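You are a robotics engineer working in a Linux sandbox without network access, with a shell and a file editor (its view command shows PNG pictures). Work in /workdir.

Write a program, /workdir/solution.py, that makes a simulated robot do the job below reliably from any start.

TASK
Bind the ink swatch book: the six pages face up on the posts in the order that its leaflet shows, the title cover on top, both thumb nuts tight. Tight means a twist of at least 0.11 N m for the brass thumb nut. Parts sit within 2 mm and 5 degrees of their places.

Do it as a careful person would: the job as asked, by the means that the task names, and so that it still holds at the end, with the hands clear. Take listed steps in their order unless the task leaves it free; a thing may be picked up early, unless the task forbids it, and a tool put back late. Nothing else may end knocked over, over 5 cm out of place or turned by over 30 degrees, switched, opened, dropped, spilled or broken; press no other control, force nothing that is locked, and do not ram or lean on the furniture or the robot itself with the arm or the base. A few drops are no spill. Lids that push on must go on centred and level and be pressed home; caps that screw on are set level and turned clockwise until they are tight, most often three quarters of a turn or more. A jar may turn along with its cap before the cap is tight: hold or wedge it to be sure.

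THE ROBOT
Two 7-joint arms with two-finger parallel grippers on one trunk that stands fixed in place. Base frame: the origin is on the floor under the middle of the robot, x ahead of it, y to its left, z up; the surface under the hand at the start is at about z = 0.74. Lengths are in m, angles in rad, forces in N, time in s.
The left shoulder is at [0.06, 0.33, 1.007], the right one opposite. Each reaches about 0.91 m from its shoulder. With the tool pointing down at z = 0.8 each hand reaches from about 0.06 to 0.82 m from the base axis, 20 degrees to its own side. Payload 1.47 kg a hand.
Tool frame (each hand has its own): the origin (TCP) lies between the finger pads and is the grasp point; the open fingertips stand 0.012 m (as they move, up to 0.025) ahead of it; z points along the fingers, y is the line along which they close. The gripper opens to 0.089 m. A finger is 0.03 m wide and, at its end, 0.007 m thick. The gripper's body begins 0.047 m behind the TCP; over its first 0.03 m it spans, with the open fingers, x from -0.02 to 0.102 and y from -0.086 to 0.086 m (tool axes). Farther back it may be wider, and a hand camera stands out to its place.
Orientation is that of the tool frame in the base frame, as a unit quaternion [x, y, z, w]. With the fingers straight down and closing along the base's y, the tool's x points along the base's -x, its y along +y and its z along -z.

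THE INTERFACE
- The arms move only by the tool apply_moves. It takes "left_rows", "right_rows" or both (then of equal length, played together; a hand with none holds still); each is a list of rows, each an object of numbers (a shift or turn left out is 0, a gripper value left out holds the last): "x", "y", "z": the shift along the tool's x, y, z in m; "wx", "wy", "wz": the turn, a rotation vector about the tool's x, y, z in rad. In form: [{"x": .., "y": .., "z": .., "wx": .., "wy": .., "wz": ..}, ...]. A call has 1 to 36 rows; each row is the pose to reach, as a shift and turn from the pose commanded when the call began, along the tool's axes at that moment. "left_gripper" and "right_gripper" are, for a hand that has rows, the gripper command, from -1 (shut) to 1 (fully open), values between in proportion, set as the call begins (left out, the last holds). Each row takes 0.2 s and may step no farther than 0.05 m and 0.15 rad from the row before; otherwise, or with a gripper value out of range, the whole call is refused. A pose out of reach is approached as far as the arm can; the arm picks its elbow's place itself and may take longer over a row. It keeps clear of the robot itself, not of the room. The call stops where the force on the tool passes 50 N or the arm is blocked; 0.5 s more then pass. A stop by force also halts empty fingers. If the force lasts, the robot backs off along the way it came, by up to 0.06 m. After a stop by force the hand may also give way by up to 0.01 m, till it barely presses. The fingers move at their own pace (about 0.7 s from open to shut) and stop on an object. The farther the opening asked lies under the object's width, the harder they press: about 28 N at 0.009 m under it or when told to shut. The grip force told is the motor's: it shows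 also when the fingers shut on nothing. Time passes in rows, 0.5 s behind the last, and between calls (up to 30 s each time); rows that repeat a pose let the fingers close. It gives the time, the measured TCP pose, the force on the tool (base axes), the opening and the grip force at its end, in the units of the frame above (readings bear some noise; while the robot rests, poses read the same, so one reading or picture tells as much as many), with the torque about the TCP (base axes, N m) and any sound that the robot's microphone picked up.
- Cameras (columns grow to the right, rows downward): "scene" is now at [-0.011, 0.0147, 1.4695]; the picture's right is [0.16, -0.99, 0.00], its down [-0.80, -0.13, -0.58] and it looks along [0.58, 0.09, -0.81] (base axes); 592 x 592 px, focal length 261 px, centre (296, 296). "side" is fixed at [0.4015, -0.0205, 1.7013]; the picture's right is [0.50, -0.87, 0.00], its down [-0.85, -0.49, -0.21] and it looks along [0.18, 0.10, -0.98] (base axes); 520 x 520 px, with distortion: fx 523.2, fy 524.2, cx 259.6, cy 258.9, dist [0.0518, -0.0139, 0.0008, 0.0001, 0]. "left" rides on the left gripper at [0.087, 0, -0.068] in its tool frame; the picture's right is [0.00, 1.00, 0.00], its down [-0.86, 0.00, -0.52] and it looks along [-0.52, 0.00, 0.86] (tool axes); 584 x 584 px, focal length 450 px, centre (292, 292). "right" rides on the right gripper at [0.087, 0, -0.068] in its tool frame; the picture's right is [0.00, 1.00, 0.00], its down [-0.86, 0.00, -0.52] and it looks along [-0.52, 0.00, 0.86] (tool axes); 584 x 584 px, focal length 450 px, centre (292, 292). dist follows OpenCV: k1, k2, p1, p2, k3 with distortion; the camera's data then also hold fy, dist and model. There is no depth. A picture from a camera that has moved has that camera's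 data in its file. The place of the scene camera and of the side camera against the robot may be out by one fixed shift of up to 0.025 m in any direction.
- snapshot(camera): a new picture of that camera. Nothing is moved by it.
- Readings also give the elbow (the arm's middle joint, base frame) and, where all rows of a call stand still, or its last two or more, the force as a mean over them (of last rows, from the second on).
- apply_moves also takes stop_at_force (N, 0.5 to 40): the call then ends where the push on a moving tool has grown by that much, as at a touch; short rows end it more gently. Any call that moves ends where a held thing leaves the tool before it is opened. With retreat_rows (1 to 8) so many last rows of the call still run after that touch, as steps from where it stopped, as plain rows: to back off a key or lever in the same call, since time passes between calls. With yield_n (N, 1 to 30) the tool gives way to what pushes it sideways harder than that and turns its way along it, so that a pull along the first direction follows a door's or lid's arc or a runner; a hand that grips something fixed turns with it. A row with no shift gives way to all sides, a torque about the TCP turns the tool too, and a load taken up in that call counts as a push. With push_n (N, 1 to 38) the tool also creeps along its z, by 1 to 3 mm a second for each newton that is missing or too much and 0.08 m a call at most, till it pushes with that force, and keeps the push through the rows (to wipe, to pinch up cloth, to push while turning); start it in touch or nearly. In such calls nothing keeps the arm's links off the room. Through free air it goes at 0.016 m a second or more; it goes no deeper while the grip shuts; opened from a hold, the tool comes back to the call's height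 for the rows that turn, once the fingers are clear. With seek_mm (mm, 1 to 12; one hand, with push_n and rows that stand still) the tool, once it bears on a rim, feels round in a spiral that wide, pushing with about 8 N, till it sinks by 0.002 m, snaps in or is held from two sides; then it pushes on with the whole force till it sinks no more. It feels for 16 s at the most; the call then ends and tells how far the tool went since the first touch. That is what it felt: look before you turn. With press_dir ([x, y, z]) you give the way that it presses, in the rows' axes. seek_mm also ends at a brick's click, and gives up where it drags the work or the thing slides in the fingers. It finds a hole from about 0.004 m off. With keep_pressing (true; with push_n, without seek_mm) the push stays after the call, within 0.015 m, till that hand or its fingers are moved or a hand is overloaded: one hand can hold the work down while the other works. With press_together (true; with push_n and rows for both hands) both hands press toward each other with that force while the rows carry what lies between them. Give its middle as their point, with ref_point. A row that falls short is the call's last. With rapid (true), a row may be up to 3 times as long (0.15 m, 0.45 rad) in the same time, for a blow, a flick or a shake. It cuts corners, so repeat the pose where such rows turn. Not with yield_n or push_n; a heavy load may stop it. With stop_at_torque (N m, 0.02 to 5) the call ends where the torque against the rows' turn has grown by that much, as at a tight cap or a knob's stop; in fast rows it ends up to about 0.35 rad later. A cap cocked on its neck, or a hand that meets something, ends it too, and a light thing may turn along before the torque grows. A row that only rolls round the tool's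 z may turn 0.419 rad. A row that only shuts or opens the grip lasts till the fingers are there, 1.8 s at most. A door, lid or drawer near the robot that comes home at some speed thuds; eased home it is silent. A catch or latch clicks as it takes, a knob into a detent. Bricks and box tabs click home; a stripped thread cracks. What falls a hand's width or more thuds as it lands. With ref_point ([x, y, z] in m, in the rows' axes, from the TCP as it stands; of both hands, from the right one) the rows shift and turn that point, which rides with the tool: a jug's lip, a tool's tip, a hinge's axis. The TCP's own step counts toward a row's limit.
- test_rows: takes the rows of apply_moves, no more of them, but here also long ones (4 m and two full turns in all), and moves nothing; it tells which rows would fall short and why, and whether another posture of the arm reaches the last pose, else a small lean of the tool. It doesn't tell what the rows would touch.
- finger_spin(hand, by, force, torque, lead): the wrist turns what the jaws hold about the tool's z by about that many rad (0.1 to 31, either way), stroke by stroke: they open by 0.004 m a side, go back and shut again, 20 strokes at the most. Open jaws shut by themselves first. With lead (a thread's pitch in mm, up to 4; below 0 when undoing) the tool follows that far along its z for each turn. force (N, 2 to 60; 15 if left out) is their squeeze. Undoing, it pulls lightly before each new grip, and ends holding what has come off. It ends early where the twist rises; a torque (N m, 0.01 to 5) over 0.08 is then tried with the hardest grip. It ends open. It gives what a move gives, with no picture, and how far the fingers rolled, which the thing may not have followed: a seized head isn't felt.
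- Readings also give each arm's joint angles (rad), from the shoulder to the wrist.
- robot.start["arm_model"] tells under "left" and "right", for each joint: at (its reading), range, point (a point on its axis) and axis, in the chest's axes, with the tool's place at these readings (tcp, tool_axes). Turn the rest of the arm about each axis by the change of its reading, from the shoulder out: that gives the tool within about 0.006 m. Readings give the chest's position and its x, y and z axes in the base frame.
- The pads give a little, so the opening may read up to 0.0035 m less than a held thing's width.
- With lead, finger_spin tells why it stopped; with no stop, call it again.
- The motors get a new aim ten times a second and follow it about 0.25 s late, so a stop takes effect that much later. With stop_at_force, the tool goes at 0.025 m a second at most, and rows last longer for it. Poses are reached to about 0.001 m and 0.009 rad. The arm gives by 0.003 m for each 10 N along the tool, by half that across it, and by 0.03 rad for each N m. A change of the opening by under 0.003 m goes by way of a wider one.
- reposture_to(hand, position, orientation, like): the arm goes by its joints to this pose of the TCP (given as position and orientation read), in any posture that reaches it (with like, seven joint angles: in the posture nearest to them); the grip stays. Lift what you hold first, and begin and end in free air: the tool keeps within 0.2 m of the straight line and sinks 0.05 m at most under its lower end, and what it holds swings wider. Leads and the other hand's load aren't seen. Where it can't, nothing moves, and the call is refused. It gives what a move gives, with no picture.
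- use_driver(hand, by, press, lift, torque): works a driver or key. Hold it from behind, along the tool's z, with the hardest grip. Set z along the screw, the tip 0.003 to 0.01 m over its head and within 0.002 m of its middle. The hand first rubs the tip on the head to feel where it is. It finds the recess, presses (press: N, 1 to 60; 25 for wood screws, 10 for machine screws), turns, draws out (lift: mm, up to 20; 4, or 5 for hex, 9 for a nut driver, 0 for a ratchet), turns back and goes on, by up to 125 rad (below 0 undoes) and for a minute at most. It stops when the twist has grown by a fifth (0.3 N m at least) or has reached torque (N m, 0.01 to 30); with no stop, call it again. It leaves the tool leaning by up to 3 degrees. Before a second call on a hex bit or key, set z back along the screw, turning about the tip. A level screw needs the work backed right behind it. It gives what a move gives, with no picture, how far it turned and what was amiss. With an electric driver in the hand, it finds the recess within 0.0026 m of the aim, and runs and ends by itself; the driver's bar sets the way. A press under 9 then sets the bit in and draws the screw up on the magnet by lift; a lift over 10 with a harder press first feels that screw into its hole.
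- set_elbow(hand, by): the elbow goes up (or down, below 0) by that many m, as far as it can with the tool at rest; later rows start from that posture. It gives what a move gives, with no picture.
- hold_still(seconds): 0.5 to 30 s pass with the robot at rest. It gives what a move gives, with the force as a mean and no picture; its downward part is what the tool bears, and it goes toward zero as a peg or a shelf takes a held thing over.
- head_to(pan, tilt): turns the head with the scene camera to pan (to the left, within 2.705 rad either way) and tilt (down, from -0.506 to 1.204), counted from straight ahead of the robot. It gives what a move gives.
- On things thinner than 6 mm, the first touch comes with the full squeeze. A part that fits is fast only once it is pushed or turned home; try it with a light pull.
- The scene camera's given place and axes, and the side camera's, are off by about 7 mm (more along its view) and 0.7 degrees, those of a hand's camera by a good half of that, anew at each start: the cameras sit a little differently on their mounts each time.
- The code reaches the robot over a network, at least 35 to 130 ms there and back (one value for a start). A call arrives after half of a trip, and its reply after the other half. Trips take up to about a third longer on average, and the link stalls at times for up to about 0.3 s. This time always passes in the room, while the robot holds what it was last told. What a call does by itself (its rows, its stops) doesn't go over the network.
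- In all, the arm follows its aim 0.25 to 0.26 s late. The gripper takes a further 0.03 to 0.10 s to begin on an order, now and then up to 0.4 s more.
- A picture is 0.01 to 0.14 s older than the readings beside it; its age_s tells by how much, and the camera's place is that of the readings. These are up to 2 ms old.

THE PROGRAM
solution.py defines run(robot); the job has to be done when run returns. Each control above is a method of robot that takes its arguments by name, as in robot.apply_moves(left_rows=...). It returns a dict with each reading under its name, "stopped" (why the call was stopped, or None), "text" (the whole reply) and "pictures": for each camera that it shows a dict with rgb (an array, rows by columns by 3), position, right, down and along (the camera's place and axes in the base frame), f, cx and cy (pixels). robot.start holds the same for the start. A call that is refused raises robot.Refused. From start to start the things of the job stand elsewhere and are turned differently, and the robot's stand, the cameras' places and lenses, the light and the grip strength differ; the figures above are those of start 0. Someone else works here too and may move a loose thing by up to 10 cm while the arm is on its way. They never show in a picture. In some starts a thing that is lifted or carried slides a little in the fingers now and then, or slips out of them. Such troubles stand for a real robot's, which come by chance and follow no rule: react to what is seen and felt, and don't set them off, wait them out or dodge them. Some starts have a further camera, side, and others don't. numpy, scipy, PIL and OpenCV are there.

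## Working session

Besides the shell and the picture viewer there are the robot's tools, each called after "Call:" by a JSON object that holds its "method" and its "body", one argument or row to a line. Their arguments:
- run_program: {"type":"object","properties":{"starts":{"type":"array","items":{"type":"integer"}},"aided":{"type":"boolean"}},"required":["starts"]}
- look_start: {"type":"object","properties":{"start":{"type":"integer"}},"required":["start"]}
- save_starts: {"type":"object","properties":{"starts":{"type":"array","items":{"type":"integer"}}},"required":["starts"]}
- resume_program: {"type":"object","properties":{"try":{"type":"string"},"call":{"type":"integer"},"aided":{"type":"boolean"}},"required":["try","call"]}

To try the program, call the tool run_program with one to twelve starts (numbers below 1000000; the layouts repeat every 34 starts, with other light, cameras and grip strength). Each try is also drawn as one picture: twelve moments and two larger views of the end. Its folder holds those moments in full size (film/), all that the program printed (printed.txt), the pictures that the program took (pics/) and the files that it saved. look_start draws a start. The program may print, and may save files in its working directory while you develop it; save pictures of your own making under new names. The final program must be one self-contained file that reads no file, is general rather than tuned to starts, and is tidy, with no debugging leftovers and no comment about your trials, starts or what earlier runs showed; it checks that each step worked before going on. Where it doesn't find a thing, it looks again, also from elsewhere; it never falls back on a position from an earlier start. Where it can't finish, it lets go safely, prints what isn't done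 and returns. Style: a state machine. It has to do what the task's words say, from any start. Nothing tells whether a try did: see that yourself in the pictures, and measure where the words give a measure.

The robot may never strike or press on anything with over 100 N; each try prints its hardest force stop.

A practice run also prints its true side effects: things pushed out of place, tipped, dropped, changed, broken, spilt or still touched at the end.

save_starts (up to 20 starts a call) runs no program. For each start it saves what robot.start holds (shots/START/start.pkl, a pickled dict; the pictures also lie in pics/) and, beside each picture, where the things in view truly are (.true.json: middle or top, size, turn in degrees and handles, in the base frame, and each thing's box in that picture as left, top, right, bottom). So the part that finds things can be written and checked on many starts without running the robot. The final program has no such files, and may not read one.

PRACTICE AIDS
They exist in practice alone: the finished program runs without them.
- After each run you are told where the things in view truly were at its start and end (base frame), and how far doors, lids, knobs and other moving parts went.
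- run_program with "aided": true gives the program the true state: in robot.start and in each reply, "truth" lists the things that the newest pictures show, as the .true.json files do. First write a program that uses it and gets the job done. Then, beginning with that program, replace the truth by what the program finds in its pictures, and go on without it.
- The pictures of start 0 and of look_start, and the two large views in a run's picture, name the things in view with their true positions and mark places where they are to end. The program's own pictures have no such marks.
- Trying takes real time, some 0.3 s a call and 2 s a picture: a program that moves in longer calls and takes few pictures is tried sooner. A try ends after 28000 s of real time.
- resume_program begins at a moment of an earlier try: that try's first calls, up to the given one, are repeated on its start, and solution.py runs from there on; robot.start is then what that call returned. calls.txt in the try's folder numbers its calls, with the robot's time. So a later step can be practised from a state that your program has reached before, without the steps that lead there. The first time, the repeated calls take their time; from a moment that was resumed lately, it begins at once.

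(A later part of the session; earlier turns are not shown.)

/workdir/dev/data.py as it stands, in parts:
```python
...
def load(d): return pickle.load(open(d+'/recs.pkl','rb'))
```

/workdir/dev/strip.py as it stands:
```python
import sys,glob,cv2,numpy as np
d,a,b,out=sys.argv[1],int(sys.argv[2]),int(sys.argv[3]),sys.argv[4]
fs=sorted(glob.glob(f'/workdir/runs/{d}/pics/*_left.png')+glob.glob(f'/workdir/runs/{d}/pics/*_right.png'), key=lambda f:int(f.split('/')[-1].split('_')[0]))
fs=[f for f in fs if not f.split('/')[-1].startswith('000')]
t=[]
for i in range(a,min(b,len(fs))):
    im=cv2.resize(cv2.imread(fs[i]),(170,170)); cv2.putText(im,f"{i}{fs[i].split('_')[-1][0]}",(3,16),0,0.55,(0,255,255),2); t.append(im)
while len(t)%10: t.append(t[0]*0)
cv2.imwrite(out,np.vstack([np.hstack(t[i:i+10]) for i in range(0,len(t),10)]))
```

Call:
{"method": "run_program", "body": {
  "starts": [1277,1278,1280,1282,1283,1285,1286,1288,1290,1291],
  "aided": false
}}

```text
start 1277: the program ran to its end; ended at 982 s after 400 calls; force stops 0; side effects: none; picture: runs/030_start1277/film.png
truly, at the start (base frame, m): black swatch page middle [0.59, -0.28, 0.761], turned 3.0 degrees; purple swatch page middle [0.59, 0.035, 0.761], turned -2.0 degrees; blue swatch page middle [0.59, -0.365, 0.761], turned 178.0 degrees; teal swatch page middle [0.59, 0.205, 0.761], turned 1.0 degrees; green swatch page middle [0.59, 0.12, 0.761], turned -178.0 degrees; red swatch page middle [0.59, -0.195, 0.761], turned -3.0 degrees; title cover middle [0.71, 0.0, 0.761], turned -93.0 degrees; brass thumb nut middle [0.717, -0.24, 0.757], turned -128.0 degrees; brass thumb nut middle [0.543, -0.067, 0.757], turned 160.0 degrees; post cover middle [0.6, -0.08, 0.767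], turned -90.0 degrees; grey project board middle [0.635, -0.08, 0.75], turned -90.0 degrees
truly, at the end (base frame, m): black swatch page middle [0.6, -0.079, 0.756], turned -91.0 degrees; purple swatch page middle [0.6, -0.08, 0.759], turned -91.0 degrees; blue swatch page middle [0.6, -0.079, 0.761], turned -90.0 degrees; teal swatch page middle [0.6, -0.079, 0.764], turned -91.0 degrees; green swatch page middle [0.6, -0.079, 0.766], turned -91.0 degrees; red swatch page middle [0.6, -0.08, 0.768], turned -91.0 degrees; title cover middle [0.6, -0.079, 0.771], turned -91.0 degrees; brass thumb nut middle [0.617, -0.112, 0.778], turned -179.0 degrees; brass thumb nut middle [0.617, -0.048, 0.778], turned 115.0 degrees; address label middle [0.575, 0.61, 0.815], turned -90.0 degrees; label feeder middle [0.616, 0.61, 0.777], turned -90.0 degrees; post cover middle [0.6, -0.08, 0.767], turned -91.0 degrees; grey project board middle [0.635, -0.08, 0.75], turned -90.0 degrees; swatch book leaflet middle [0.894, 0.022, 0.873], turned -93.0 degrees

start 1278: the program ran to its end; ended at 984 s after 368 calls; force stops 0; side effects: none; picture: runs/030_start1278/film.png
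truly, at the start (base frame, m): black swatch page middle [0.59, -0.18, 0.761], turned 3.0 degrees; purple swatch page middle [0.59, 0.135, 0.761], turned -2.0 degrees; blue swatch page middle [0.59, -0.265, 0.761], turned 178.0 degrees; teal swatch page middle [0.59, 0.305, 0.761], turned 1.0 degrees; green swatch page middle [0.59, 0.22, 0.761], turned -178.0 degrees; red swatch page middle [0.59, -0.095, 0.761], turned -3.0 degrees; title cover middle [0.71, 0.1, 0.761], turned -93.0 degrees; brass thumb nut middle [0.695, 0.24, 0.757], turned 139.0 degrees; brass thumb nut middle [0.537, 0.007, 0.757], turned -126.0 degrees; post cover middle [0.6, 0.02, 0.767], turned -90.0 degrees; grey project board middle [0.635, 0.02, 0.75], turned -90.0 degrees
truly, at the end (base frame, m): black swatch page middle [0.6, 0.02, 0.756], turned -91.0 degrees; purple swatch page middle [0.6, 0.02, 0.759], turned -91.0 degrees; blue swatch page middle [0.6, 0.02, 0.761], turned -91.0 degrees; teal swatch page middle [0.6, 0.02, 0.764], turned -92.0 degrees; green swatch page middle [0.6, 0.02, 0.766], turned -91.0 degrees; red swatch page middle [0.6, 0.02, 0.768], turned -91.0 degrees; title cover middle [0.6, 0.02, 0.771], turned -91.0 degrees; brass thumb nut middle [0.617, -0.012, 0.778], turned 72.0 degrees; brass thumb nut middle [0.617, 0.052, 0.778], turned -179.0 degrees; address label middle [0.575, 0.71, 0.815], turned -90.0 degrees; label feeder middle [0.616, 0.71, 0.777], turned -90.0 degrees; post cover middle [0.6, 0.02, 0.767], turned -91.0 degrees; grey project board middle [0.635, 0.02, 0.75], turned -90.0 degrees

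start 1280: the program ran to its end; ended at 995 s after 396 calls; force stops 0; side effects: none; picture: runs/030_start1280/film.png
truly, at the start (base frame, m): black swatch page middle [0.54, -0.18, 0.761], turned 3.0 degrees; purple swatch page middle [0.54, 0.135, 0.761], turned -2.0 degrees; blue swatch page middle [0.54, -0.265, 0.761], turned 178.0 degrees; teal swatch page middle [0.54, 0.305, 0.761], turned 1.0 degrees; green swatch page middle [0.54, 0.22, 0.761], turned -178.0 degrees; red swatch page middle [0.54, -0.095, 0.761], turned -3.0 degrees; title cover middle [0.66, 0.1, 0.761], turned -93.0 degrees; brass thumb nut middle [0.465, 0.164, 0.757], turned 173.0 degrees; brass thumb nut middle [0.702, 0.224, 0.757], turned 10.0 degrees; post cover middle [0.55, 0.02, 0.767], turned -90.0 degrees; grey project board middle [0.585, 0.02, 0.75], turned -90.0 degrees
truly, at the end (base frame, m): black swatch page middle [0.551, 0.02, 0.756], turned -90.0 degrees; purple swatch page middle [0.55, 0.02, 0.759], turned -90.0 degrees; blue swatch page middle [0.55, 0.02, 0.761], turned -90.0 degrees; teal swatch page middle [0.55, 0.021, 0.764], turned -90.0 degrees; green swatch page middle [0.55, 0.02, 0.766], turned -90.0 degrees; red swatch page middle [0.55, 0.02, 0.768], turned -90.0 degrees; title cover middle [0.55, 0.02, 0.771], turned -90.0 degrees; brass thumb nut middle [0.567, 0.053, 0.778], turned 125.0 degrees; brass thumb nut middle [0.568, -0.011, 0.778], turned -78.0 degrees; address label middle [0.525, 0.71, 0.815], turned -90.0 degrees; label feeder middle [0.566, 0.71, 0.777], turned -90.0 degrees; post cover middle [0.55, 0.021, 0.767], turned -90.0 degrees; grey project board middle [0.585, 0.02, 0.75], turned -90.0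 degrees

start 1282: the program ran to its end; ended at 1088 s after 530 calls; force stops 0; side effects: none; picture: runs/030_start1282/film.png
truly, at the start (base frame, m): black swatch page middle [0.59, -0.18, 0.761], turned 3.0 degrees; purple swatch page middle [0.59, 0.135, 0.761], turned -2.0 degrees; blue swatch page middle [0.59, -0.265, 0.761], turned 178.0 degrees; teal swatch page middle [0.59, 0.305, 0.761], turned 1.0 degrees; green swatch page middle [0.59, 0.22, 0.761], turned -178.0 degrees; red swatch page middle [0.59, -0.095, 0.761], turned -3.0 degrees; title cover middle [0.71, 0.1, 0.761], turned -93.0 degrees; brass thumb nut middle [0.529, 0.027, 0.757], turned 168.0 degrees; brass thumb nut middle [0.722, 0.015, 0.757], turned -86.0 degrees; post cover middle [0.6, 0.02, 0.767], turned -90.0 degrees; grey project board middle [0.635, 0.02, 0.75], turned -90.0 degrees
truly, at the end (base frame, m): black swatch page middle [0.586, 0.02, 0.758], turned -93.0 degrees; purple swatch page middle [0.587, 0.019, 0.761], turned -92.0 degrees; blue swatch page middle [0.587, 0.019, 0.763], turned -92.0 degrees; teal swatch page middle [0.588, 0.02, 0.766], turned -92.0 degrees; green swatch page middle [0.587, 0.02, 0.768], turned -93.0 degrees; red swatch page middle [0.588, 0.02, 0.77], turned -93.0 degrees; title cover middle [0.588, 0.019, 0.773], turned -92.0 degrees; brass thumb nut middle [0.607, 0.051, 0.779], turned 146.0 degrees; brass thumb nut middle [0.621, -0.009, 0.762], turned -94.0 degrees; address label middle [0.575, 0.71, 0.815], turned -90.0 degrees; label feeder middle [0.616, 0.71, 0.777], turned -90.0 degrees; post cover middle [0.588, 0.02, 0.769], turned -93.0 degrees; grey project board middle [0.635, 0.02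, 0.75], turned -90.0 degrees
Not done (FIND_NUT was tried too often (last: a nut can't be grasped where it lies)). Sheets not bound: none. Nuts not tight: 2.

start 1283: the program ran to its end; ended at 720 s after 301 calls; force stops 0; side effects: none; picture: runs/030_start1283/film.png
truly, at the start (base frame, m): black swatch page middle [0.54, -0.08, 0.761], turned 3.0 degrees; purple swatch page middle [0.54, 0.235, 0.761], turned -2.0 degrees; blue swatch page middle [0.54, -0.165, 0.761], turned 178.0 degrees; teal swatch page middle [0.54, 0.405, 0.761], turned 1.0 degrees; green swatch page middle [0.54, 0.32, 0.761], turned -178.0 degrees; red swatch page middle [0.54, 0.005, 0.761], turned -3.0 degrees; title cover middle [0.66, 0.2, 0.761], turned -93.0 degrees; brass thumb nut middle [0.465, 0.178, 0.757], turned -7.0 degrees; brass thumb nut middle [0.523, -0.246, 0.745], turned 44.0 degrees; post cover middle [0.55, 0.12, 0.767], turned -90.0 degrees; grey project board middle [0.585, 0.12, 0.75], turned -90.0 degrees
truly, at the end (base frame, m): black swatch page middle [0.549, 0.12, 0.756], turned -90.0 degrees; purple swatch page middle [0.549, 0.12, 0.759], turned -90.0 degrees; blue swatch page middle [0.549, 0.12, 0.761], turned -90.0 degrees; teal swatch page middle [0.549, 0.12, 0.764], turned -89.0 degrees; green swatch page middle [0.549, 0.12, 0.766], turned -90.0 degrees; red swatch page middle [0.549, 0.12, 0.768], turned -90.0 degrees; title cover middle [0.549, 0.12, 0.771], turned -90.0 degrees; brass thumb nut middle [0.566, 0.152, 0.778], turned -46.0 degrees; brass thumb nut middle [0.566, 0.088, 0.778], turned -2.0 degrees; address label middle [0.525, 0.81, 0.815], turned -90.0 degrees; label feeder middle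 [0.566, 0.81, 0.777], turned -90.0 degrees; post cover middle [0.549, 0.12, 0.767], turned -90.0 degrees; grey project board middle [0.585, 0.12, 0.75], turned -90.0 degrees

start 1285: the program ran to its end; ended at 1000 s after 397 calls; force stops 0; side effects: none; picture: runs/030_start1285/film.png
truly, at the start (base frame, m): black swatch page middle [0.54, -0.08, 0.761], turned 3.0 degrees; purple swatch page middle [0.54, 0.235, 0.761], turned -2.0 degrees; blue swatch page middle [0.54, -0.165, 0.761], turned 178.0 degrees; teal swatch page middle [0.54, 0.405, 0.761], turned 1.0 degrees; green swatch page middle [0.54, 0.32, 0.761], turned -178.0 degrees; red swatch page middle [0.54, 0.005, 0.761], turned -3.0 degrees; title cover middle [0.66, 0.2, 0.761], turned -93.0 degrees; brass thumb nut middle [0.674, 0.037, 0.757], turned -164.0 degrees; brass thumb nut middle [0.49, 0.165, 0.757], turned 24.0 degrees; post cover middle [0.55, 0.12, 0.767], turned -90.0 degrees; grey project board middle [0.585, 0.12, 0.75], turned -90.0 degrees
truly, at the end (base frame, m): black swatch page middle [0.55, 0.12, 0.756], turned -90.0 degrees; purple swatch page middle [0.55, 0.12, 0.759], turned -91.0 degrees; blue swatch page middle [0.55, 0.12, 0.761], turned -91.0 degrees; teal swatch page middle [0.55, 0.12, 0.764], turned -91.0 degrees; green swatch page middle [0.55, 0.121, 0.766], turned -91.0 degrees; red swatch page middle [0.55, 0.121, 0.768], turned -90.0 degrees; title cover middle [0.55, 0.121, 0.771], turned -90.0 degrees; brass thumb nut middle [0.567, 0.088, 0.778], turned 137.0 degrees; brass thumb nut middle [0.567, 0.152, 0.778], turned -30.0 degrees; address label middle [0.525, 0.81, 0.815], turned -90.0 degrees; label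 feeder middle [0.566, 0.81, 0.777], turned -90.0 degrees; post cover middle [0.55, 0.12, 0.767], turned -91.0 degrees; grey project board middle [0.585, 0.12, 0.75], turned -90.0 degrees

start 1286: the program ran to its end; ended at 1033 s after 420 calls; force stops 0; side effects: none; picture: runs/030_start1286/film.png
truly, at the start (base frame, m): black swatch page middle [0.54, -0.23, 0.761], turned 3.0 degrees; purple swatch page middle [0.54, 0.085, 0.761], turned -2.0 degrees; blue swatch page middle [0.54, -0.315, 0.761], turned 178.0 degrees; teal swatch page middle [0.54, 0.255, 0.761], turned 1.0 degrees; green swatch page middle [0.54, 0.17, 0.761], turned -178.0 degrees; red swatch page middle [0.54, -0.145, 0.761], turned -3.0 degrees; title cover middle [0.66, 0.05, 0.761], turned -93.0 degrees; brass thumb nut middle [0.685, -0.075, 0.757], turned -109.0 degrees; brass thumb nut middle [0.435, -0.115, 0.745], turned 144.0 degrees; post cover middle [0.55, -0.03, 0.767], turned -90.0 degrees; grey project board middle [0.585, -0.03, 0.75], turned -90.0 degrees; swatch book leaflet middle [0.87, 0.02, 0.873], turned -91.0 degrees
truly, at the end (base frame, m): black swatch page middle [0.55, -0.03, 0.756], turned -91.0 degrees; purple swatch page middle [0.55, -0.03, 0.759], turned -90.0 degrees; blue swatch page middle [0.549, -0.03, 0.761], turned -91.0 degrees; teal swatch page middle [0.55, -0.03, 0.764], turned -91.0 degrees; green swatch page middle [0.549, -0.03, 0.766], turned -91.0 degrees; red swatch page middle [0.55, -0.03, 0.768], turned -90.0 degrees; title cover middle [0.549, -0.03, 0.771], turned -90.0 degrees; brass thumb nut middle [0.567, -0.062, 0.778], turned -152.0 degrees; brass thumb nut middle [0.567, 0.002, 0.778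], turned -67.0 degrees; address label middle [0.525, 0.66, 0.815], turned -90.0 degrees; label feeder middle [0.566, 0.66, 0.777], turned -90.0 degrees; post cover middle [0.55, -0.03, 0.767], turned -91.0 degrees; grey project board middle [0.585, -0.03, 0.75], turned -90.0 degrees

start 1288: the program ran to its end; ended at 965 s after 377 calls; force stops 0; side effects: none; picture: runs/030_start1288/film.png
truly, at the start (base frame, m): black swatch page middle [0.59, -0.13, 0.761], turned 3.0 degrees; purple swatch page middle [0.59, 0.185, 0.761], turned -2.0 degrees; blue swatch page middle [0.59, -0.215, 0.761], turned 178.0 degrees; teal swatch page middle [0.59, 0.355, 0.761], turned 1.0 degrees; green swatch page middle [0.59, 0.27, 0.761], turned -178.0 degrees; red swatch page middle [0.59, -0.045, 0.761], turned -3.0 degrees; title cover middle [0.71, 0.15, 0.761], turned -93.0 degrees; brass thumb nut middle [0.741, 0.02, 0.757], turned 168.0 degrees; brass thumb nut middle [0.772, 0.139, 0.745], turned -35.0 degrees; post cover middle [0.6, 0.07, 0.767], turned -90.0 degrees; grey project board middle [0.635, 0.07, 0.75], turned -90.0 degrees
truly, at the end (base frame, m): black swatch page middle [0.6, 0.071, 0.756], turned -91.0 degrees; purple swatch page middle [0.6, 0.07, 0.759], turned -90.0 degrees; blue swatch page middle [0.6, 0.07, 0.761], turned -91.0 degrees; teal swatch page middle [0.6, 0.07, 0.764], turned -91.0 degrees; green swatch page middle [0.6, 0.07, 0.766], turned -91.0 degrees; red swatch page middle [0.599, 0.071, 0.768], turned -90.0 degrees; title cover middle [0.6, 0.07, 0.771], turned -90.0 degrees; brass thumb nut middle [0.617, 0.102, 0.778], turned 122.0 degrees; brass thumb nut middle [0.617, 0.038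, 0.778], turned -88.0 degrees; address label middle [0.575, 0.76, 0.815], turned -90.0 degrees; label feeder middle [0.616, 0.76, 0.777], turned -90.0 degrees; post cover middle [0.6, 0.071, 0.767], turned -91.0 degrees; grey project board middle [0.635, 0.07, 0.75], turned -90.0 degrees

start 1290: the program ran to its end; ended at 1038 s after 396 calls; force stops 0; side effects: none; picture: runs/030_start1290/film.png
truly, at the start (base frame, m): black swatch page middle [0.54, -0.18, 0.761], turned 3.0 degrees; purple swatch page middle [0.54, 0.135, 0.761], turned -2.0 degrees; blue swatch page middle [0.54, -0.265, 0.761], turned 178.0 degrees; teal swatch page middle [0.54, 0.305, 0.761], turned 1.0 degrees; green swatch page middle [0.54, 0.22, 0.761], turned -178.0 degrees; red swatch page middle [0.54, -0.095, 0.761], turned -3.0 degrees; title cover middle [0.66, 0.1, 0.761], turned -93.0 degrees; brass thumb nut middle [0.642, -0.254, 0.757], turned 59.0 degrees; brass thumb nut middle [0.696, -0.086, 0.757], turned 28.0 degrees; post cover middle [0.55, 0.02, 0.767], turned -90.0 degrees; grey project board middle [0.585, 0.02, 0.75], turned -90.0 degrees
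truly, at the end (base frame, m): black swatch page middle [0.55, 0.02, 0.756], turned -91.0 degrees; purple swatch page middle [0.55, 0.021, 0.759], turned -91.0 degrees; blue swatch page middle [0.55, 0.021, 0.761], turned -91.0 degrees; teal swatch page middle [0.55, 0.021, 0.764], turned -91.0 degrees; green swatch page middle [0.55, 0.02, 0.766], turned -91.0 degrees; red swatch page middle [0.549, 0.02, 0.768], turned -91.0 degrees; title cover middle [0.55, 0.021, 0.771], turned -91.0 degrees; brass thumb nut middle [0.567, 0.052, 0.778], turned 7.0 degrees; brass thumb nut middle [0.566, -0.012, 0.778], turned -28.0 degrees; address label middle [0.525, 0.71, 0.815], turned -90.0 degrees; label feeder middle [0.566, 0.71, 0.777], turned -90.0 degrees; post cover middle [0.55, 0.02, 0.767], turned -91.0 degrees; grey project board middle [0.585, 0.02, 0.75], turned -90.0 degrees

start 1291: the program ran to its end; ended at 1141 s after 402 calls; force stops 0; side effects: none; picture: runs/030_start1291/film.png
truly, at the start (base frame, m): black swatch page middle [0.59, -0.23, 0.761], turned 3.0 degrees; purple swatch page middle [0.59, 0.085, 0.761], turned -2.0 degrees; blue swatch page middle [0.59, -0.315, 0.761], turned 178.0 degrees; teal swatch page middle [0.59, 0.255, 0.761], turned 1.0 degrees; green swatch page middle [0.59, 0.17, 0.761], turned -178.0 degrees; red swatch page middle [0.59, -0.145, 0.761], turned -3.0 degrees; title cover middle [0.71, 0.05, 0.761], turned -93.0 degrees; brass thumb nut middle [0.734, -0.249, 0.757], turned -177.0 degrees; brass thumb nut middle [0.525, -0.088, 0.757], turned -108.0 degrees; post cover middle [0.6, -0.03, 0.767], turned -90.0 degrees; grey project board middle [0.635, -0.03, 0.75],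 turned -90.0 degrees
truly, at the end (base frame, m): black swatch page middle [0.599, -0.029, 0.756], turned -91.0 degrees; purple swatch page middle [0.599, -0.029, 0.759], turned -91.0 degrees; blue swatch page middle [0.6, -0.03, 0.761], turned -91.0 degrees; teal swatch page middle [0.6, -0.03, 0.764], turned -90.0 degrees; green swatch page middle [0.6, -0.03, 0.766], turned -91.0 degrees; red swatch page middle [0.599, -0.03, 0.768], turned -91.0 degrees; title cover middle [0.599, -0.029, 0.771], turned -91.0 degrees; brass thumb nut middle [0.617, -0.062, 0.778], turned 129.0 degrees; brass thumb nut middle [0.617, 0.002, 0.778], turned 170.0 degrees; address label middle [0.575, 0.66, 0.815], turned -90.0 degrees; label feeder middle [0.616, 0.66, 0.777], turned -90.0 degrees; post cover middle [0.6, -0.03, 0.767], turned -91.0 degrees; grey project board middle [0.635, -0.03, 0.75], turned -90.0 degrees
```

```bash
cd /workdir; python3 dev/strip.py 030_start1282 60 170 dev/m3.png; ls runs/030_start1282/pics/*.png | wc -l; sed -n 400,600p src/h_binder.py; tail -75 runs/030_start1283/calls.txt | tr '\n' ';'
```

```text
192

    def see_held_nut(self):
        """Take a picture and bring the grip up to date. Returns the nut's pose."""
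        view = self.hand.look()
        last = view.tool @ self.grip
        nut = best_nut([last], [view], (0.0002, 0.0002, 0.0002, 0.002, 0.002, 0.002))
        if nut.support < 0.55 or np.linalg.norm(nut.pose.p - last.p) > 0.0008:
            starts = [last.shifted(view.tool.R[:, 0] * x - UP * z)
                      for x in (-0.003, 0, 0.003) for z in (0, 0.002, 0.004)]
            nut = best_nut(starts, [view], (0.0002, 0.0002, 0.002, 0.02, 0.02, 0.02), last)
            self.grip = view.tool.inverse() @ nut.pose
        if nut.support < 0.4 or not self.hand.holds(self.width):
            self.grip = view.tool.inverse() @ last
            raise Trouble("the nut is not seen in the hand")
        return view.tool @ self.grip

    def nut_load(self):
        return self.grip.p + 1.1 * NUT_RADIUS * np.vstack([np.eye(3), -np.eye(3)])

    def lay_nut_down(self):
        upright = np.clip(upright_pitch(self.grip.R[:, 2]), -60 * DEG, 20 * DEG)
        pitch = upright if self.rest_pitch is None else self.rest_pitch
        pose = nut_rest_pose(self.scene, self.hand, self.grip, pitch)[1]
        if pose is None:
            pose = self.hand.pose.raised(-self.scene.heights(self.hand.pose.place(self.nut_load())).min())
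        self.go(pose.raised(0.015), load=self.nut_load())
        self.hand.lower(pose.raised(-0.003), TOUCH, 0.012)
        self.let_go()
        return State.FIND_NUT

    def set_nut(self):
        scene, hand, index = self.scene, self.hand, self.job
        tip = scene.post(index)
        pose = nut_on_post_pose(scene, hand, index, self.grip, -0.2 * NUT_SLIDE)[1]
        if pose is None:
            return State.LAY_NUT_DOWN
        for over in (TRAVEL_GAP, 0.003, 0.003, 0.003, 0.003):
            R = swing(pose.R @ self.grip.R[:, 2], UP) @ pose.R
            pose = Pose(tip + UP * NUT_FOOT - R @ self.grip.p, R)
            self.go(pose.raised(over), load=self.nut_load())
            miss = self.see_held_nut().place(-UP * NUT_FOOT) - tip
            if over < TRAVEL_GAP and np.linalg.norm(miss[:2]) < 0.0007:
                break

        def sunk():
            return tip[2] + NUT_FOOT - (hand.pose @ self.grip).p[2]
        hand.lower(pose.raised(-NUT_SLIDE - 0.002), TOUCH, 0.02)
        if sunk() < 0.6 * NUT_SLIDE:
            hand.play([hand.pose] * 3, push_n=8, seek_mm=3, press_dir=(-hand.pose.R[2]).tolist())
        self.see_held_nut()
        if sunk() < 0.6 * NUT_SLIDE:
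            hand.travel(hand.pose.raised(TRAVEL_GAP))
            return State.SET_NUT
        self.let_go()
        scene.nuts.remove(self.nut)
        scene.on_post[index] = Nut(Pose(tip + UP * (NUT_FOOT - NUT_SLIDE)))
        return State.SPIN_NUT

    def reach_round_nut(self):
        """Put the open fingers round the nut on the post. Returns the tool's axes, or None if no nut is there."""
        scene, index = self.scene, self.job
        plan = plan_turning(scene, self.hands, scene.on_post[index].pose.p)
        if plan is None:
            raise Trouble("a post is out of reach")
        hand, R = plan
        self.use(hand)
        self.go(round_nut(scene.on_post[index].pose.p, R).raised(0.02), NUT_OPENING)
        self.nut, scene.on_post[index] = scene.on_post[index], self.nut_on_post(index, [hand.look()])
        if scene.on_post[index] is None:
            self.seated[index] = False
            scene.nuts.append(self.nut)
            return None
        self.nut = None
        if hand.lower(round_nut(scene.on_post[index].pose.p, R), 4):
            raise Trouble("the fingers don't get round a nut")
        return R

    def turn_by_strokes(self, R, way):
        """Turn the nut with the whole arm, pressing lightly. Returns why the turning was stopped, or None."""
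        hand, middle = self.hand, self.scene.on_post[self.job].pose.p

        def arc(end, step):
            start = turn_vector(hand.pose.R @ R.T)[2]
            angles = np.linspace(start, end, int(abs(end - start) / step) + 2)
            return [round_nut(middle, R, angle) for angle in angles[1:]]
        for _ in range(way.count):
            if hand.play(arc(way.angle / 2, RUNNING.step)):
                raise Trouble("the fingers don't get round a nut")
            hand.set_opening(2 * NUT_RADIUS - SQUEEZE)
            if not hand.holds(2 * NUT_RADIUS):
                raise Trouble("the fingers don't hold the nut")
            stopped = hand.play(arc(-way.angle / 2, way.step), stop_at_torque=way.torque,
                                push_n=3, press_dir=(-hand.pose.R[2]).tolist())
            hand.set_opening(NUT_OPENING)
            if stopped:
                return stopped
            middle = middle - UP * way.angle / (2 * math.pi) * THREAD_PITCH_MM / 1000
        return None

    def spin_nut(self):
        """Run the nut down: with the wrist alone if the hand can stand upright over it."""
        R, hand = self.reach_round_nut(), self.hand
        if R is None:
            return State.FIND_NUT
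        if slope(-R[:, 2]) < DEG:
            stopped = hand.act("finger_spin", hand=hand.name, by=31.0, force=15,
                               torque=NUT_TORQUE, lead=THREAD_PITCH_MM)["stopped"]
        else:
            stopped = self.turn_by_strokes(R, RUNNING)
        self.seated[self.job] = "torque" in (stopped or "")
        hand.travel(hand.pose.raised(0.02))
        return State.CHOOSE

    def tighten(self):
        """With both nuts run down, turn this one till the twist at the wrist says that it is tight.

        Then wring it on as far as the grip allows, for a margin over the wrist's noisy reading.
        """
        R, hand = self.reach_round_nut(), self.hand
        if R is None:
            return State.FIND_NUT
        if "torque" in (self.turn_by_strokes(R, RUNNING) or ""):
            self.turn_by_strokes(R, WRINGING)
            self.tight[self.job] = True
        hand.travel(hand.pose.raised(0.02))
        return State.CHOOSE

    # ------------------------------------------------------------ the end
    def inspect(self):
        """Make sure that both nuts sit right down on the title cover."""
        scene = self.scene
        top = scene.cover.pose.raised(scene.stack).p
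        views = list(self.looks_at(top, 0.19, [(90, 0), (180, 0), (270, 0)]))
        for index in (0, 1):
            nut = self.nut_on_post(index, views)
            if nut is None or nut.pose.p[2] > top[2] + NUT_FOOT + 0.002:
                self.seated[index] = self.tight[index] = False
        return State.CLEAR if all(self.tight) else State.CHOOSE

    def recover(self):
        """Get the hand free, and go on from what it still holds."""
        hand = self.hand
        if self.grip is not None and not hand.holds(self.width):
            self.note_held_thing()
        if self.grip is None and hand.read("grip_force") > 5:
            hand.set_opening(hand.opening + SQUEEZE)
        height = max(0.0, hand.parking.p[2] - hand.pose.p[2])
        if isinstance(self.trouble, Stuck):
            hand.move(hand.pose.raised(height))
            hand.reposture(hand.parking)
        elif not ("blocked" in str(self.trouble) and hand.reposture(hand.pose.raised(min(height, JOINT_SAG)))):
            hand.move(hand.pose.raised(min(height, 0.03)))
        if self.scene.cover is None:
            return State.STAND_BY
        if self.grip is not None and self.job in self.order:
            return State.THREAD_SHEET if self.lately[State.RECOVER] < 3 else State.LAY_SHEET_DOWN
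        if self.grip is not None:
            return State.SET_NUT if self.lately[State.RECOVER] < 3 and self.rest_pitch is None else State.LAY_NUT_DOWN
        if self.order and self.job in self.order[len(self.scene.bound):]:
            return State.FIND_SHEET
        return State.CHOOSE

    def give_up(self):
        sheets = [name for name in self.order or (*INKS, TITLE) if name not in self.scene.bound]
        print(f"Not done ({self.trouble}). Sheets not bound: {', '.join(sheets) or 'none'}.",
              f"Nuts not tight: {self.tight.count(False)}.")
        if self.grip is not None and self.job in self.order:
            self.lay_sheet_down()
        elif self.grip is not None:
            self.lay_nut_down()
        return State.CLEAR

    def clear(self):
        if self.hand.read("grip_force") > 5:
            self.hand.set_opening(self.hand.opening + SQUEEZE)
        for hand in self.hands:
            self.park(hand)


def run(robot):
    Binder(robot).run()
227 454.5 s snapshot;228 455.5 s apply_moves;229 459.3 s reposture_to;230 460.5 s apply_moves;231 460.5 s snapshot;232 461.6 s apply_moves;233 464.3 s apply_moves;234 465.3 s apply_moves;235 465.4 s snapshot;236 466.4 s apply_moves;237 469.4 s apply_moves;238 469.5 s snapshot;239 470.5 s apply_moves;240 470.6 s snapshot;241 473.2 s apply_moves;242 473.2 s snapshot;243 474.2 s apply_moves;244 475.2 s apply_moves;245 478.2 s apply_moves;246 478.3 s snapshot;247 481.0 s apply_moves;248 540.1 s finger_spin;249 541.0 s apply_moves;250 546.1 s apply_moves;251 547.4 s apply_moves;252 547.5 s snapshot;253 550.4 s apply_moves;254 609.8 s finger_spin;255 610.8 s apply_moves;256 615.8 s apply_moves;257 617.1 s apply_moves;258 617.2 s snapshot;259 619.9 s apply_moves;260 632.4 s finger_spin;261 633.3 s apply_moves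;262 635.7 s apply_moves;263 635.8 s snapshot;264 638.7 s apply_moves;265 641.0 s apply_moves;266 642.0 s apply_moves;267 643.3 s apply_moves;268 644.3 s apply_moves;269 645.9 s apply_moves;270 646.9 s apply_moves;271 658.0 s apply_moves;272 659.4 s apply_moves;273 661.0 s apply_moves;274 662.0 s apply_moves;275 666.6 s apply_moves;276 667.6 s apply_moves;277 668.7 s apply_moves;278 670.3 s apply_moves;279 670.4 s snapshot;280 672.9 s apply_moves;281 675.2 s apply_moves;282 676.4 s apply_moves;283 677.5 s apply_moves;284 678.5 s apply_moves;285 680.1 s apply_moves;286 681.0 s apply_moves;287 691.4 s apply_moves;288 692.8 s apply_moves;289 694.4 s apply_moves;290 695.4 s apply_moves;291 703.6 s apply_moves;292 704.6 s apply_moves;293 705.6 s apply_moves;294 710.0 s apply_moves;295 710.0 s snapshot;296 713.2 s apply_moves;297 713.3 s snapshot;298 716.5 s apply_moves;299 716.6 s snapshot;300 718.7 s reposture_to;301 719.7 s apply_moves;
```

View /workdir/dev/m3.png

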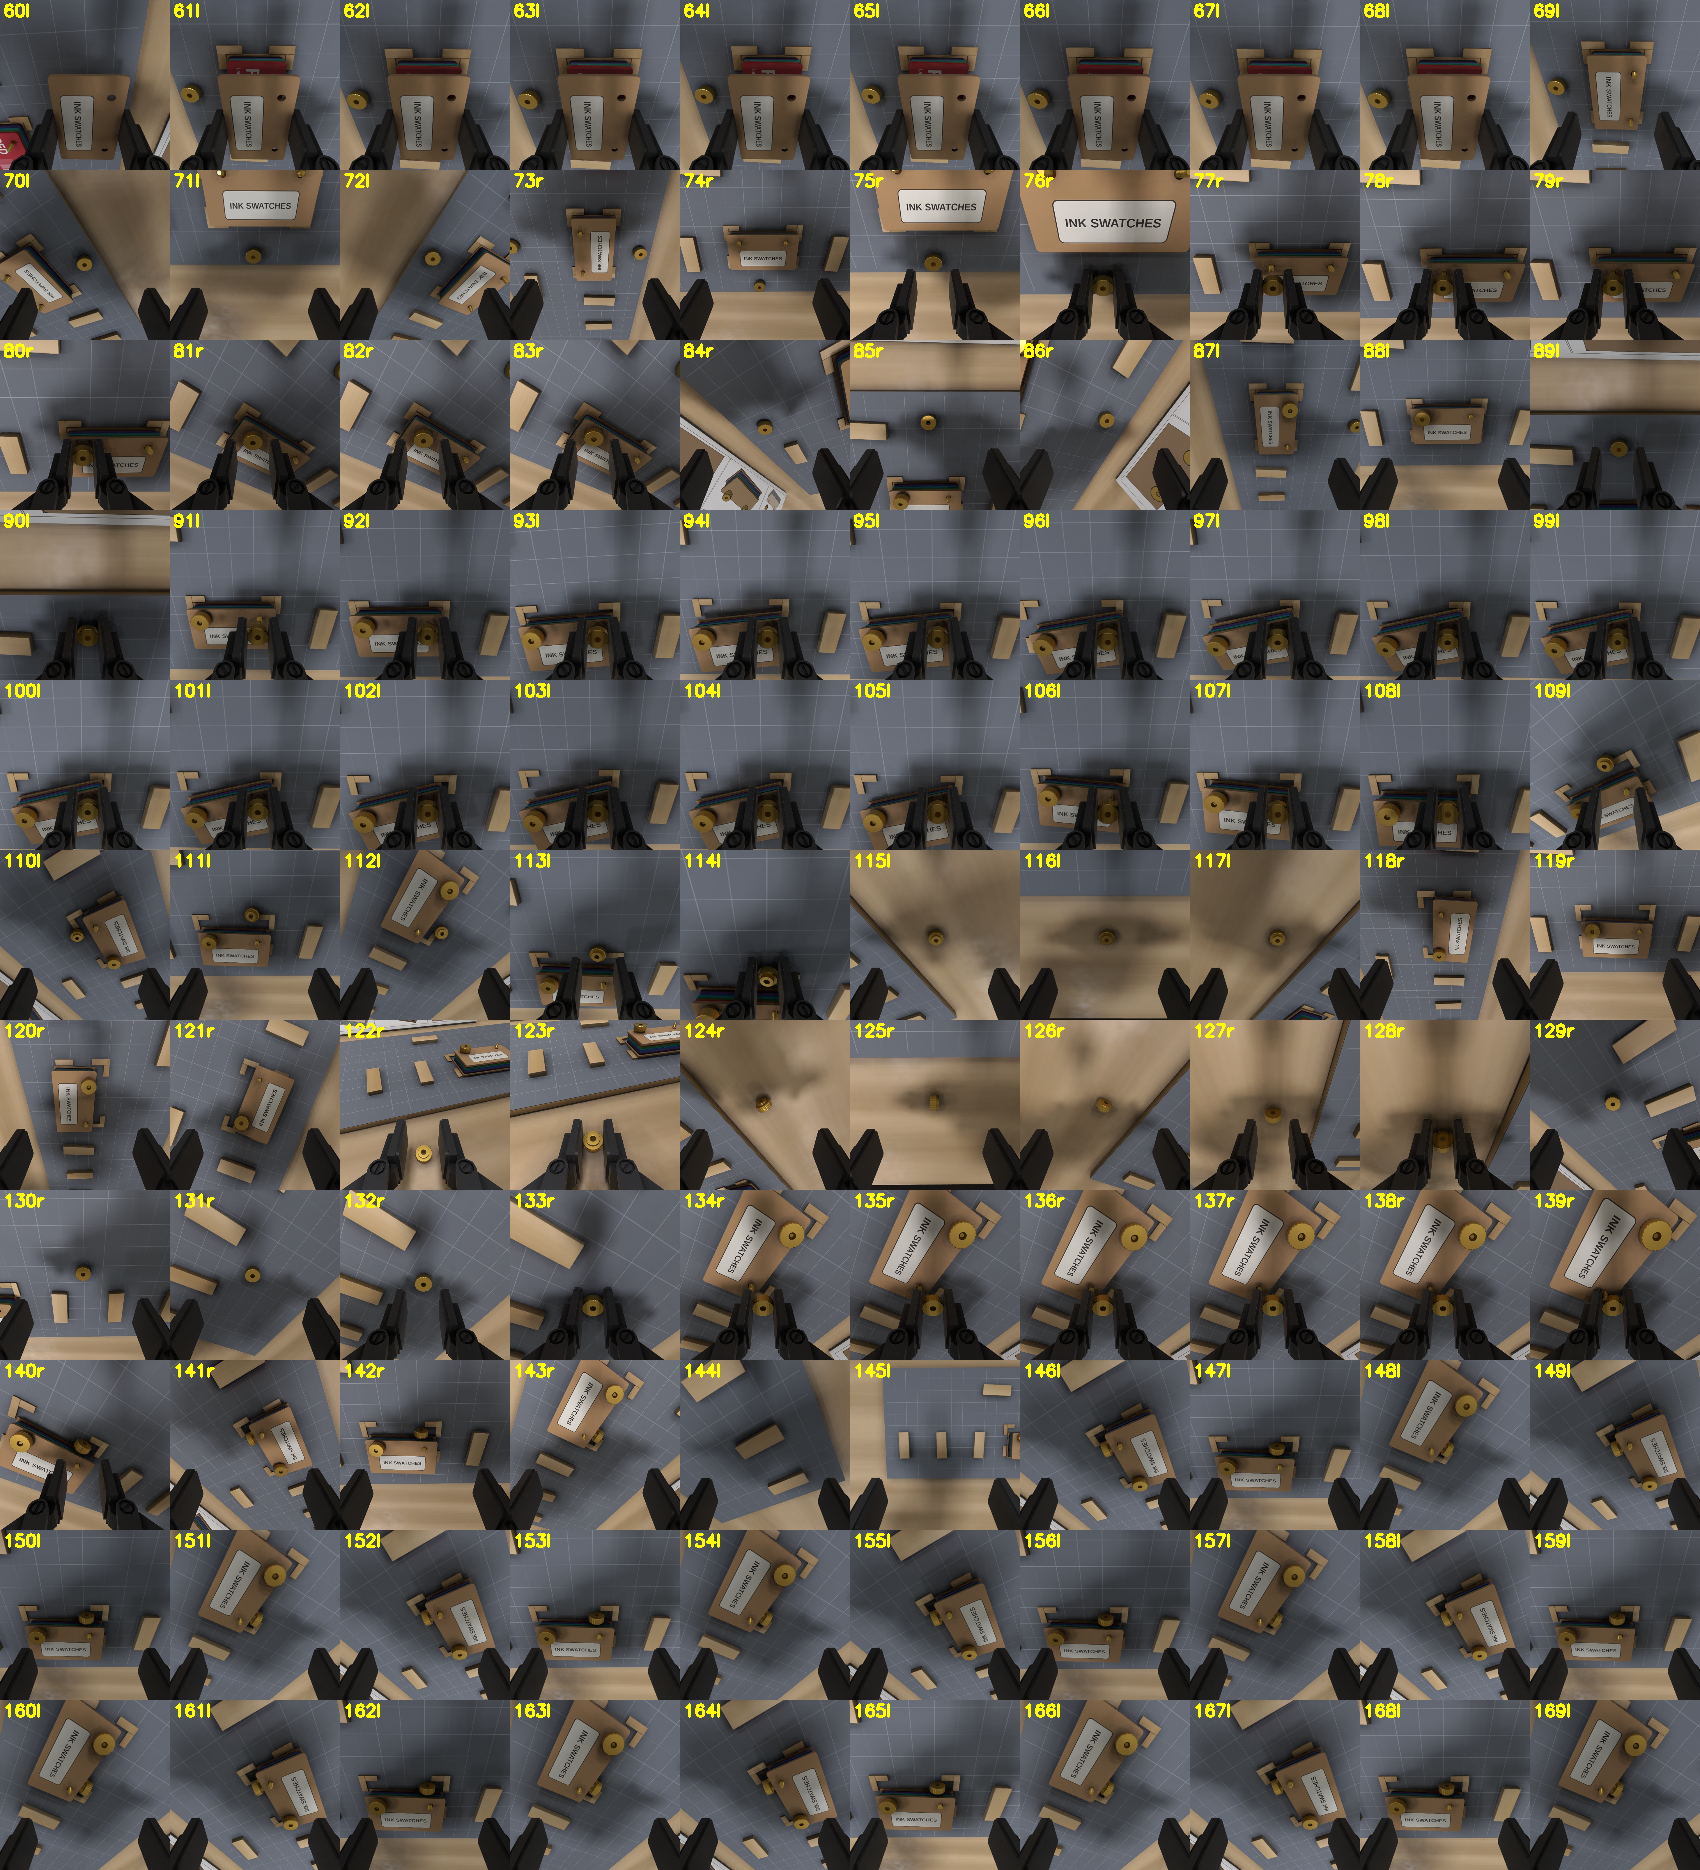

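```bash
cd /workdir; python3 - <<'E'
import glob,cv2,json,numpy as np
d='runs/030_start1282'
fs=sorted(glob.glob(f'{d}/pics/*_left.png')+glob.glob(f'{d}/pics/*_right.png'), key=lambda f:int(f.split('/')[-1].split('_')[0]))
fs=[f for f in fs if not f.split('/')[-1].startswith('000')]
t=[]
for i in range(89,101):
    j=json.load(open(fs[i][:-4]+'.json'))
    print(i,fs[i].split('/')[-1],j['position'],j['along'])
    im=cv2.imread(fs[i])[200:500,130:430]
    im=np.clip(im.astype(float)*2.0,0,255).astype(np.uint8)
    im=cv2.resize(im,(420,420),interpolation=cv2.INTER_CUBIC); cv2.putText(im,f"{i}",(3,20),0,0.7,(0,255,255),2); t.append(im)
cv2.imwrite('dev/m3.png',np.vstack([np.hstack(t[i:i+4]) for i in range(0,len(t),4)]))
E
sed -n 268,345p runs/030_start1282/calls.txt | tr '\n' ';'
```

```text
89 293_left.png [0.7982, 0.017, 0.8963] [-0.3613, 0.0043, -0.9325]
90 297_left.png [0.7981, 0.0146, 0.8645] [-0.3612, 0.0038, -0.9325]
91 300_left.png [0.6912, -0.0101, 0.9061] [-0.3628, 0.009, -0.9319]
92 302_left.png [0.6933, -0.0117, 0.8964] [-0.3614, 0.0003, -0.9324]
93 306_left.png [0.691, -0.0167, 0.8902] [-0.3477, 0.0246, -0.9373]
94 310_left.png [0.6908, -0.0118, 0.9051] [-0.3406, 0.0033, -0.9402]
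95 312_left.png [0.6915, -0.0121, 0.8955] [-0.3433, 0.0098, -0.9391]
96 315_left.png [0.6865, -0.0207, 0.8904] [-0.3454, 0.0006, -0.9384]
97 319_left.png [0.6913, -0.0122, 0.9013] [-0.3459, 0.0077, -0.9382]
98 321_left.png [0.6946, -0.014, 0.8914] [-0.3786, 0.0123, -0.9254]
99 323_left.png [0.6936, -0.0124, 0.8896] [-0.3718, 0.0048, -0.9283]
100 325_left.png [0.6948, -0.0118, 0.89] [-0.3711, 0.0068, -0.9286]
268 520.5 s apply_moves;269 520.6 s snapshot;270 522.4 s apply_moves;271 523.4 s apply_moves;272 524.3 s apply_moves;273 524.4 s snapshot;274 525.4 s apply_moves;275 525.4 s snapshot;276 527.9 s apply_moves;277 539.3 s apply_moves;278 539.3 s snapshot;279 540.4 s apply_moves;280 542.1 s apply_moves;281 543.5 s apply_moves;282 543.6 s snapshot;283 544.6 s apply_moves;284 544.7 s snapshot;285 545.7 s apply_moves;286 545.8 s snapshot;287 546.7 s apply_moves;288 546.8 s snapshot;289 547.8 s apply_moves;290 547.8 s snapshot;291 549.7 s apply_moves;292 566.8 s apply_moves;293 566.9 s snapshot;294 568.0 s apply_moves;295 568.9 s apply_moves;296 569.9 s apply_moves;297 570.0 s snapshot;298 571.0 s apply_moves;299 571.0 s snapshot;300 573.3 s apply_moves;301 590.4 s apply_moves;302 590.5 s snapshot;303 591.5 s apply_moves;304 592.5 s apply_moves;305 593.6 s apply_moves;306 593.7 s snapshot;307 594.8 s apply_moves;308 594.8 s snapshot;309 596.1 s apply_moves;310 606.8 s apply_moves;311 606.9 s snapshot;312 607.9 s apply_moves;313 609.0 s apply_moves;314 611.0 s apply_moves;315 611.2 s snapshot;316 612.4 s apply_moves;317 615.8 s apply_moves;318 615.9 s snapshot;319 619.9 s apply_moves;320 619.9 s snapshot;321 623.9 s apply_moves;322 624.0 s snapshot;323 631.8 s apply_moves;324 631.9 s snapshot;325 633.0 s apply_moves;326 635.7 s apply_moves;327 636.6 s apply_moves;328 636.7 s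 snapshot;329 637.8 s apply_moves;330 643.3 s apply_moves;331 646.4 s apply_moves;332 647.3 s apply_moves;333 648.3 s apply_moves;334 649.2 s apply_moves;335 650.8 s apply_moves;336 650.9 s snapshot;337 654.9 s apply_moves;338 654.9 s snapshot;339 658.9 s apply_moves;340 659.0 s snapshot;341 670.4 s apply_moves;342 673.7 s apply_moves;343 673.8 s snapshot;344 677.0 s apply_moves;345 677.1 s snapshot;
```

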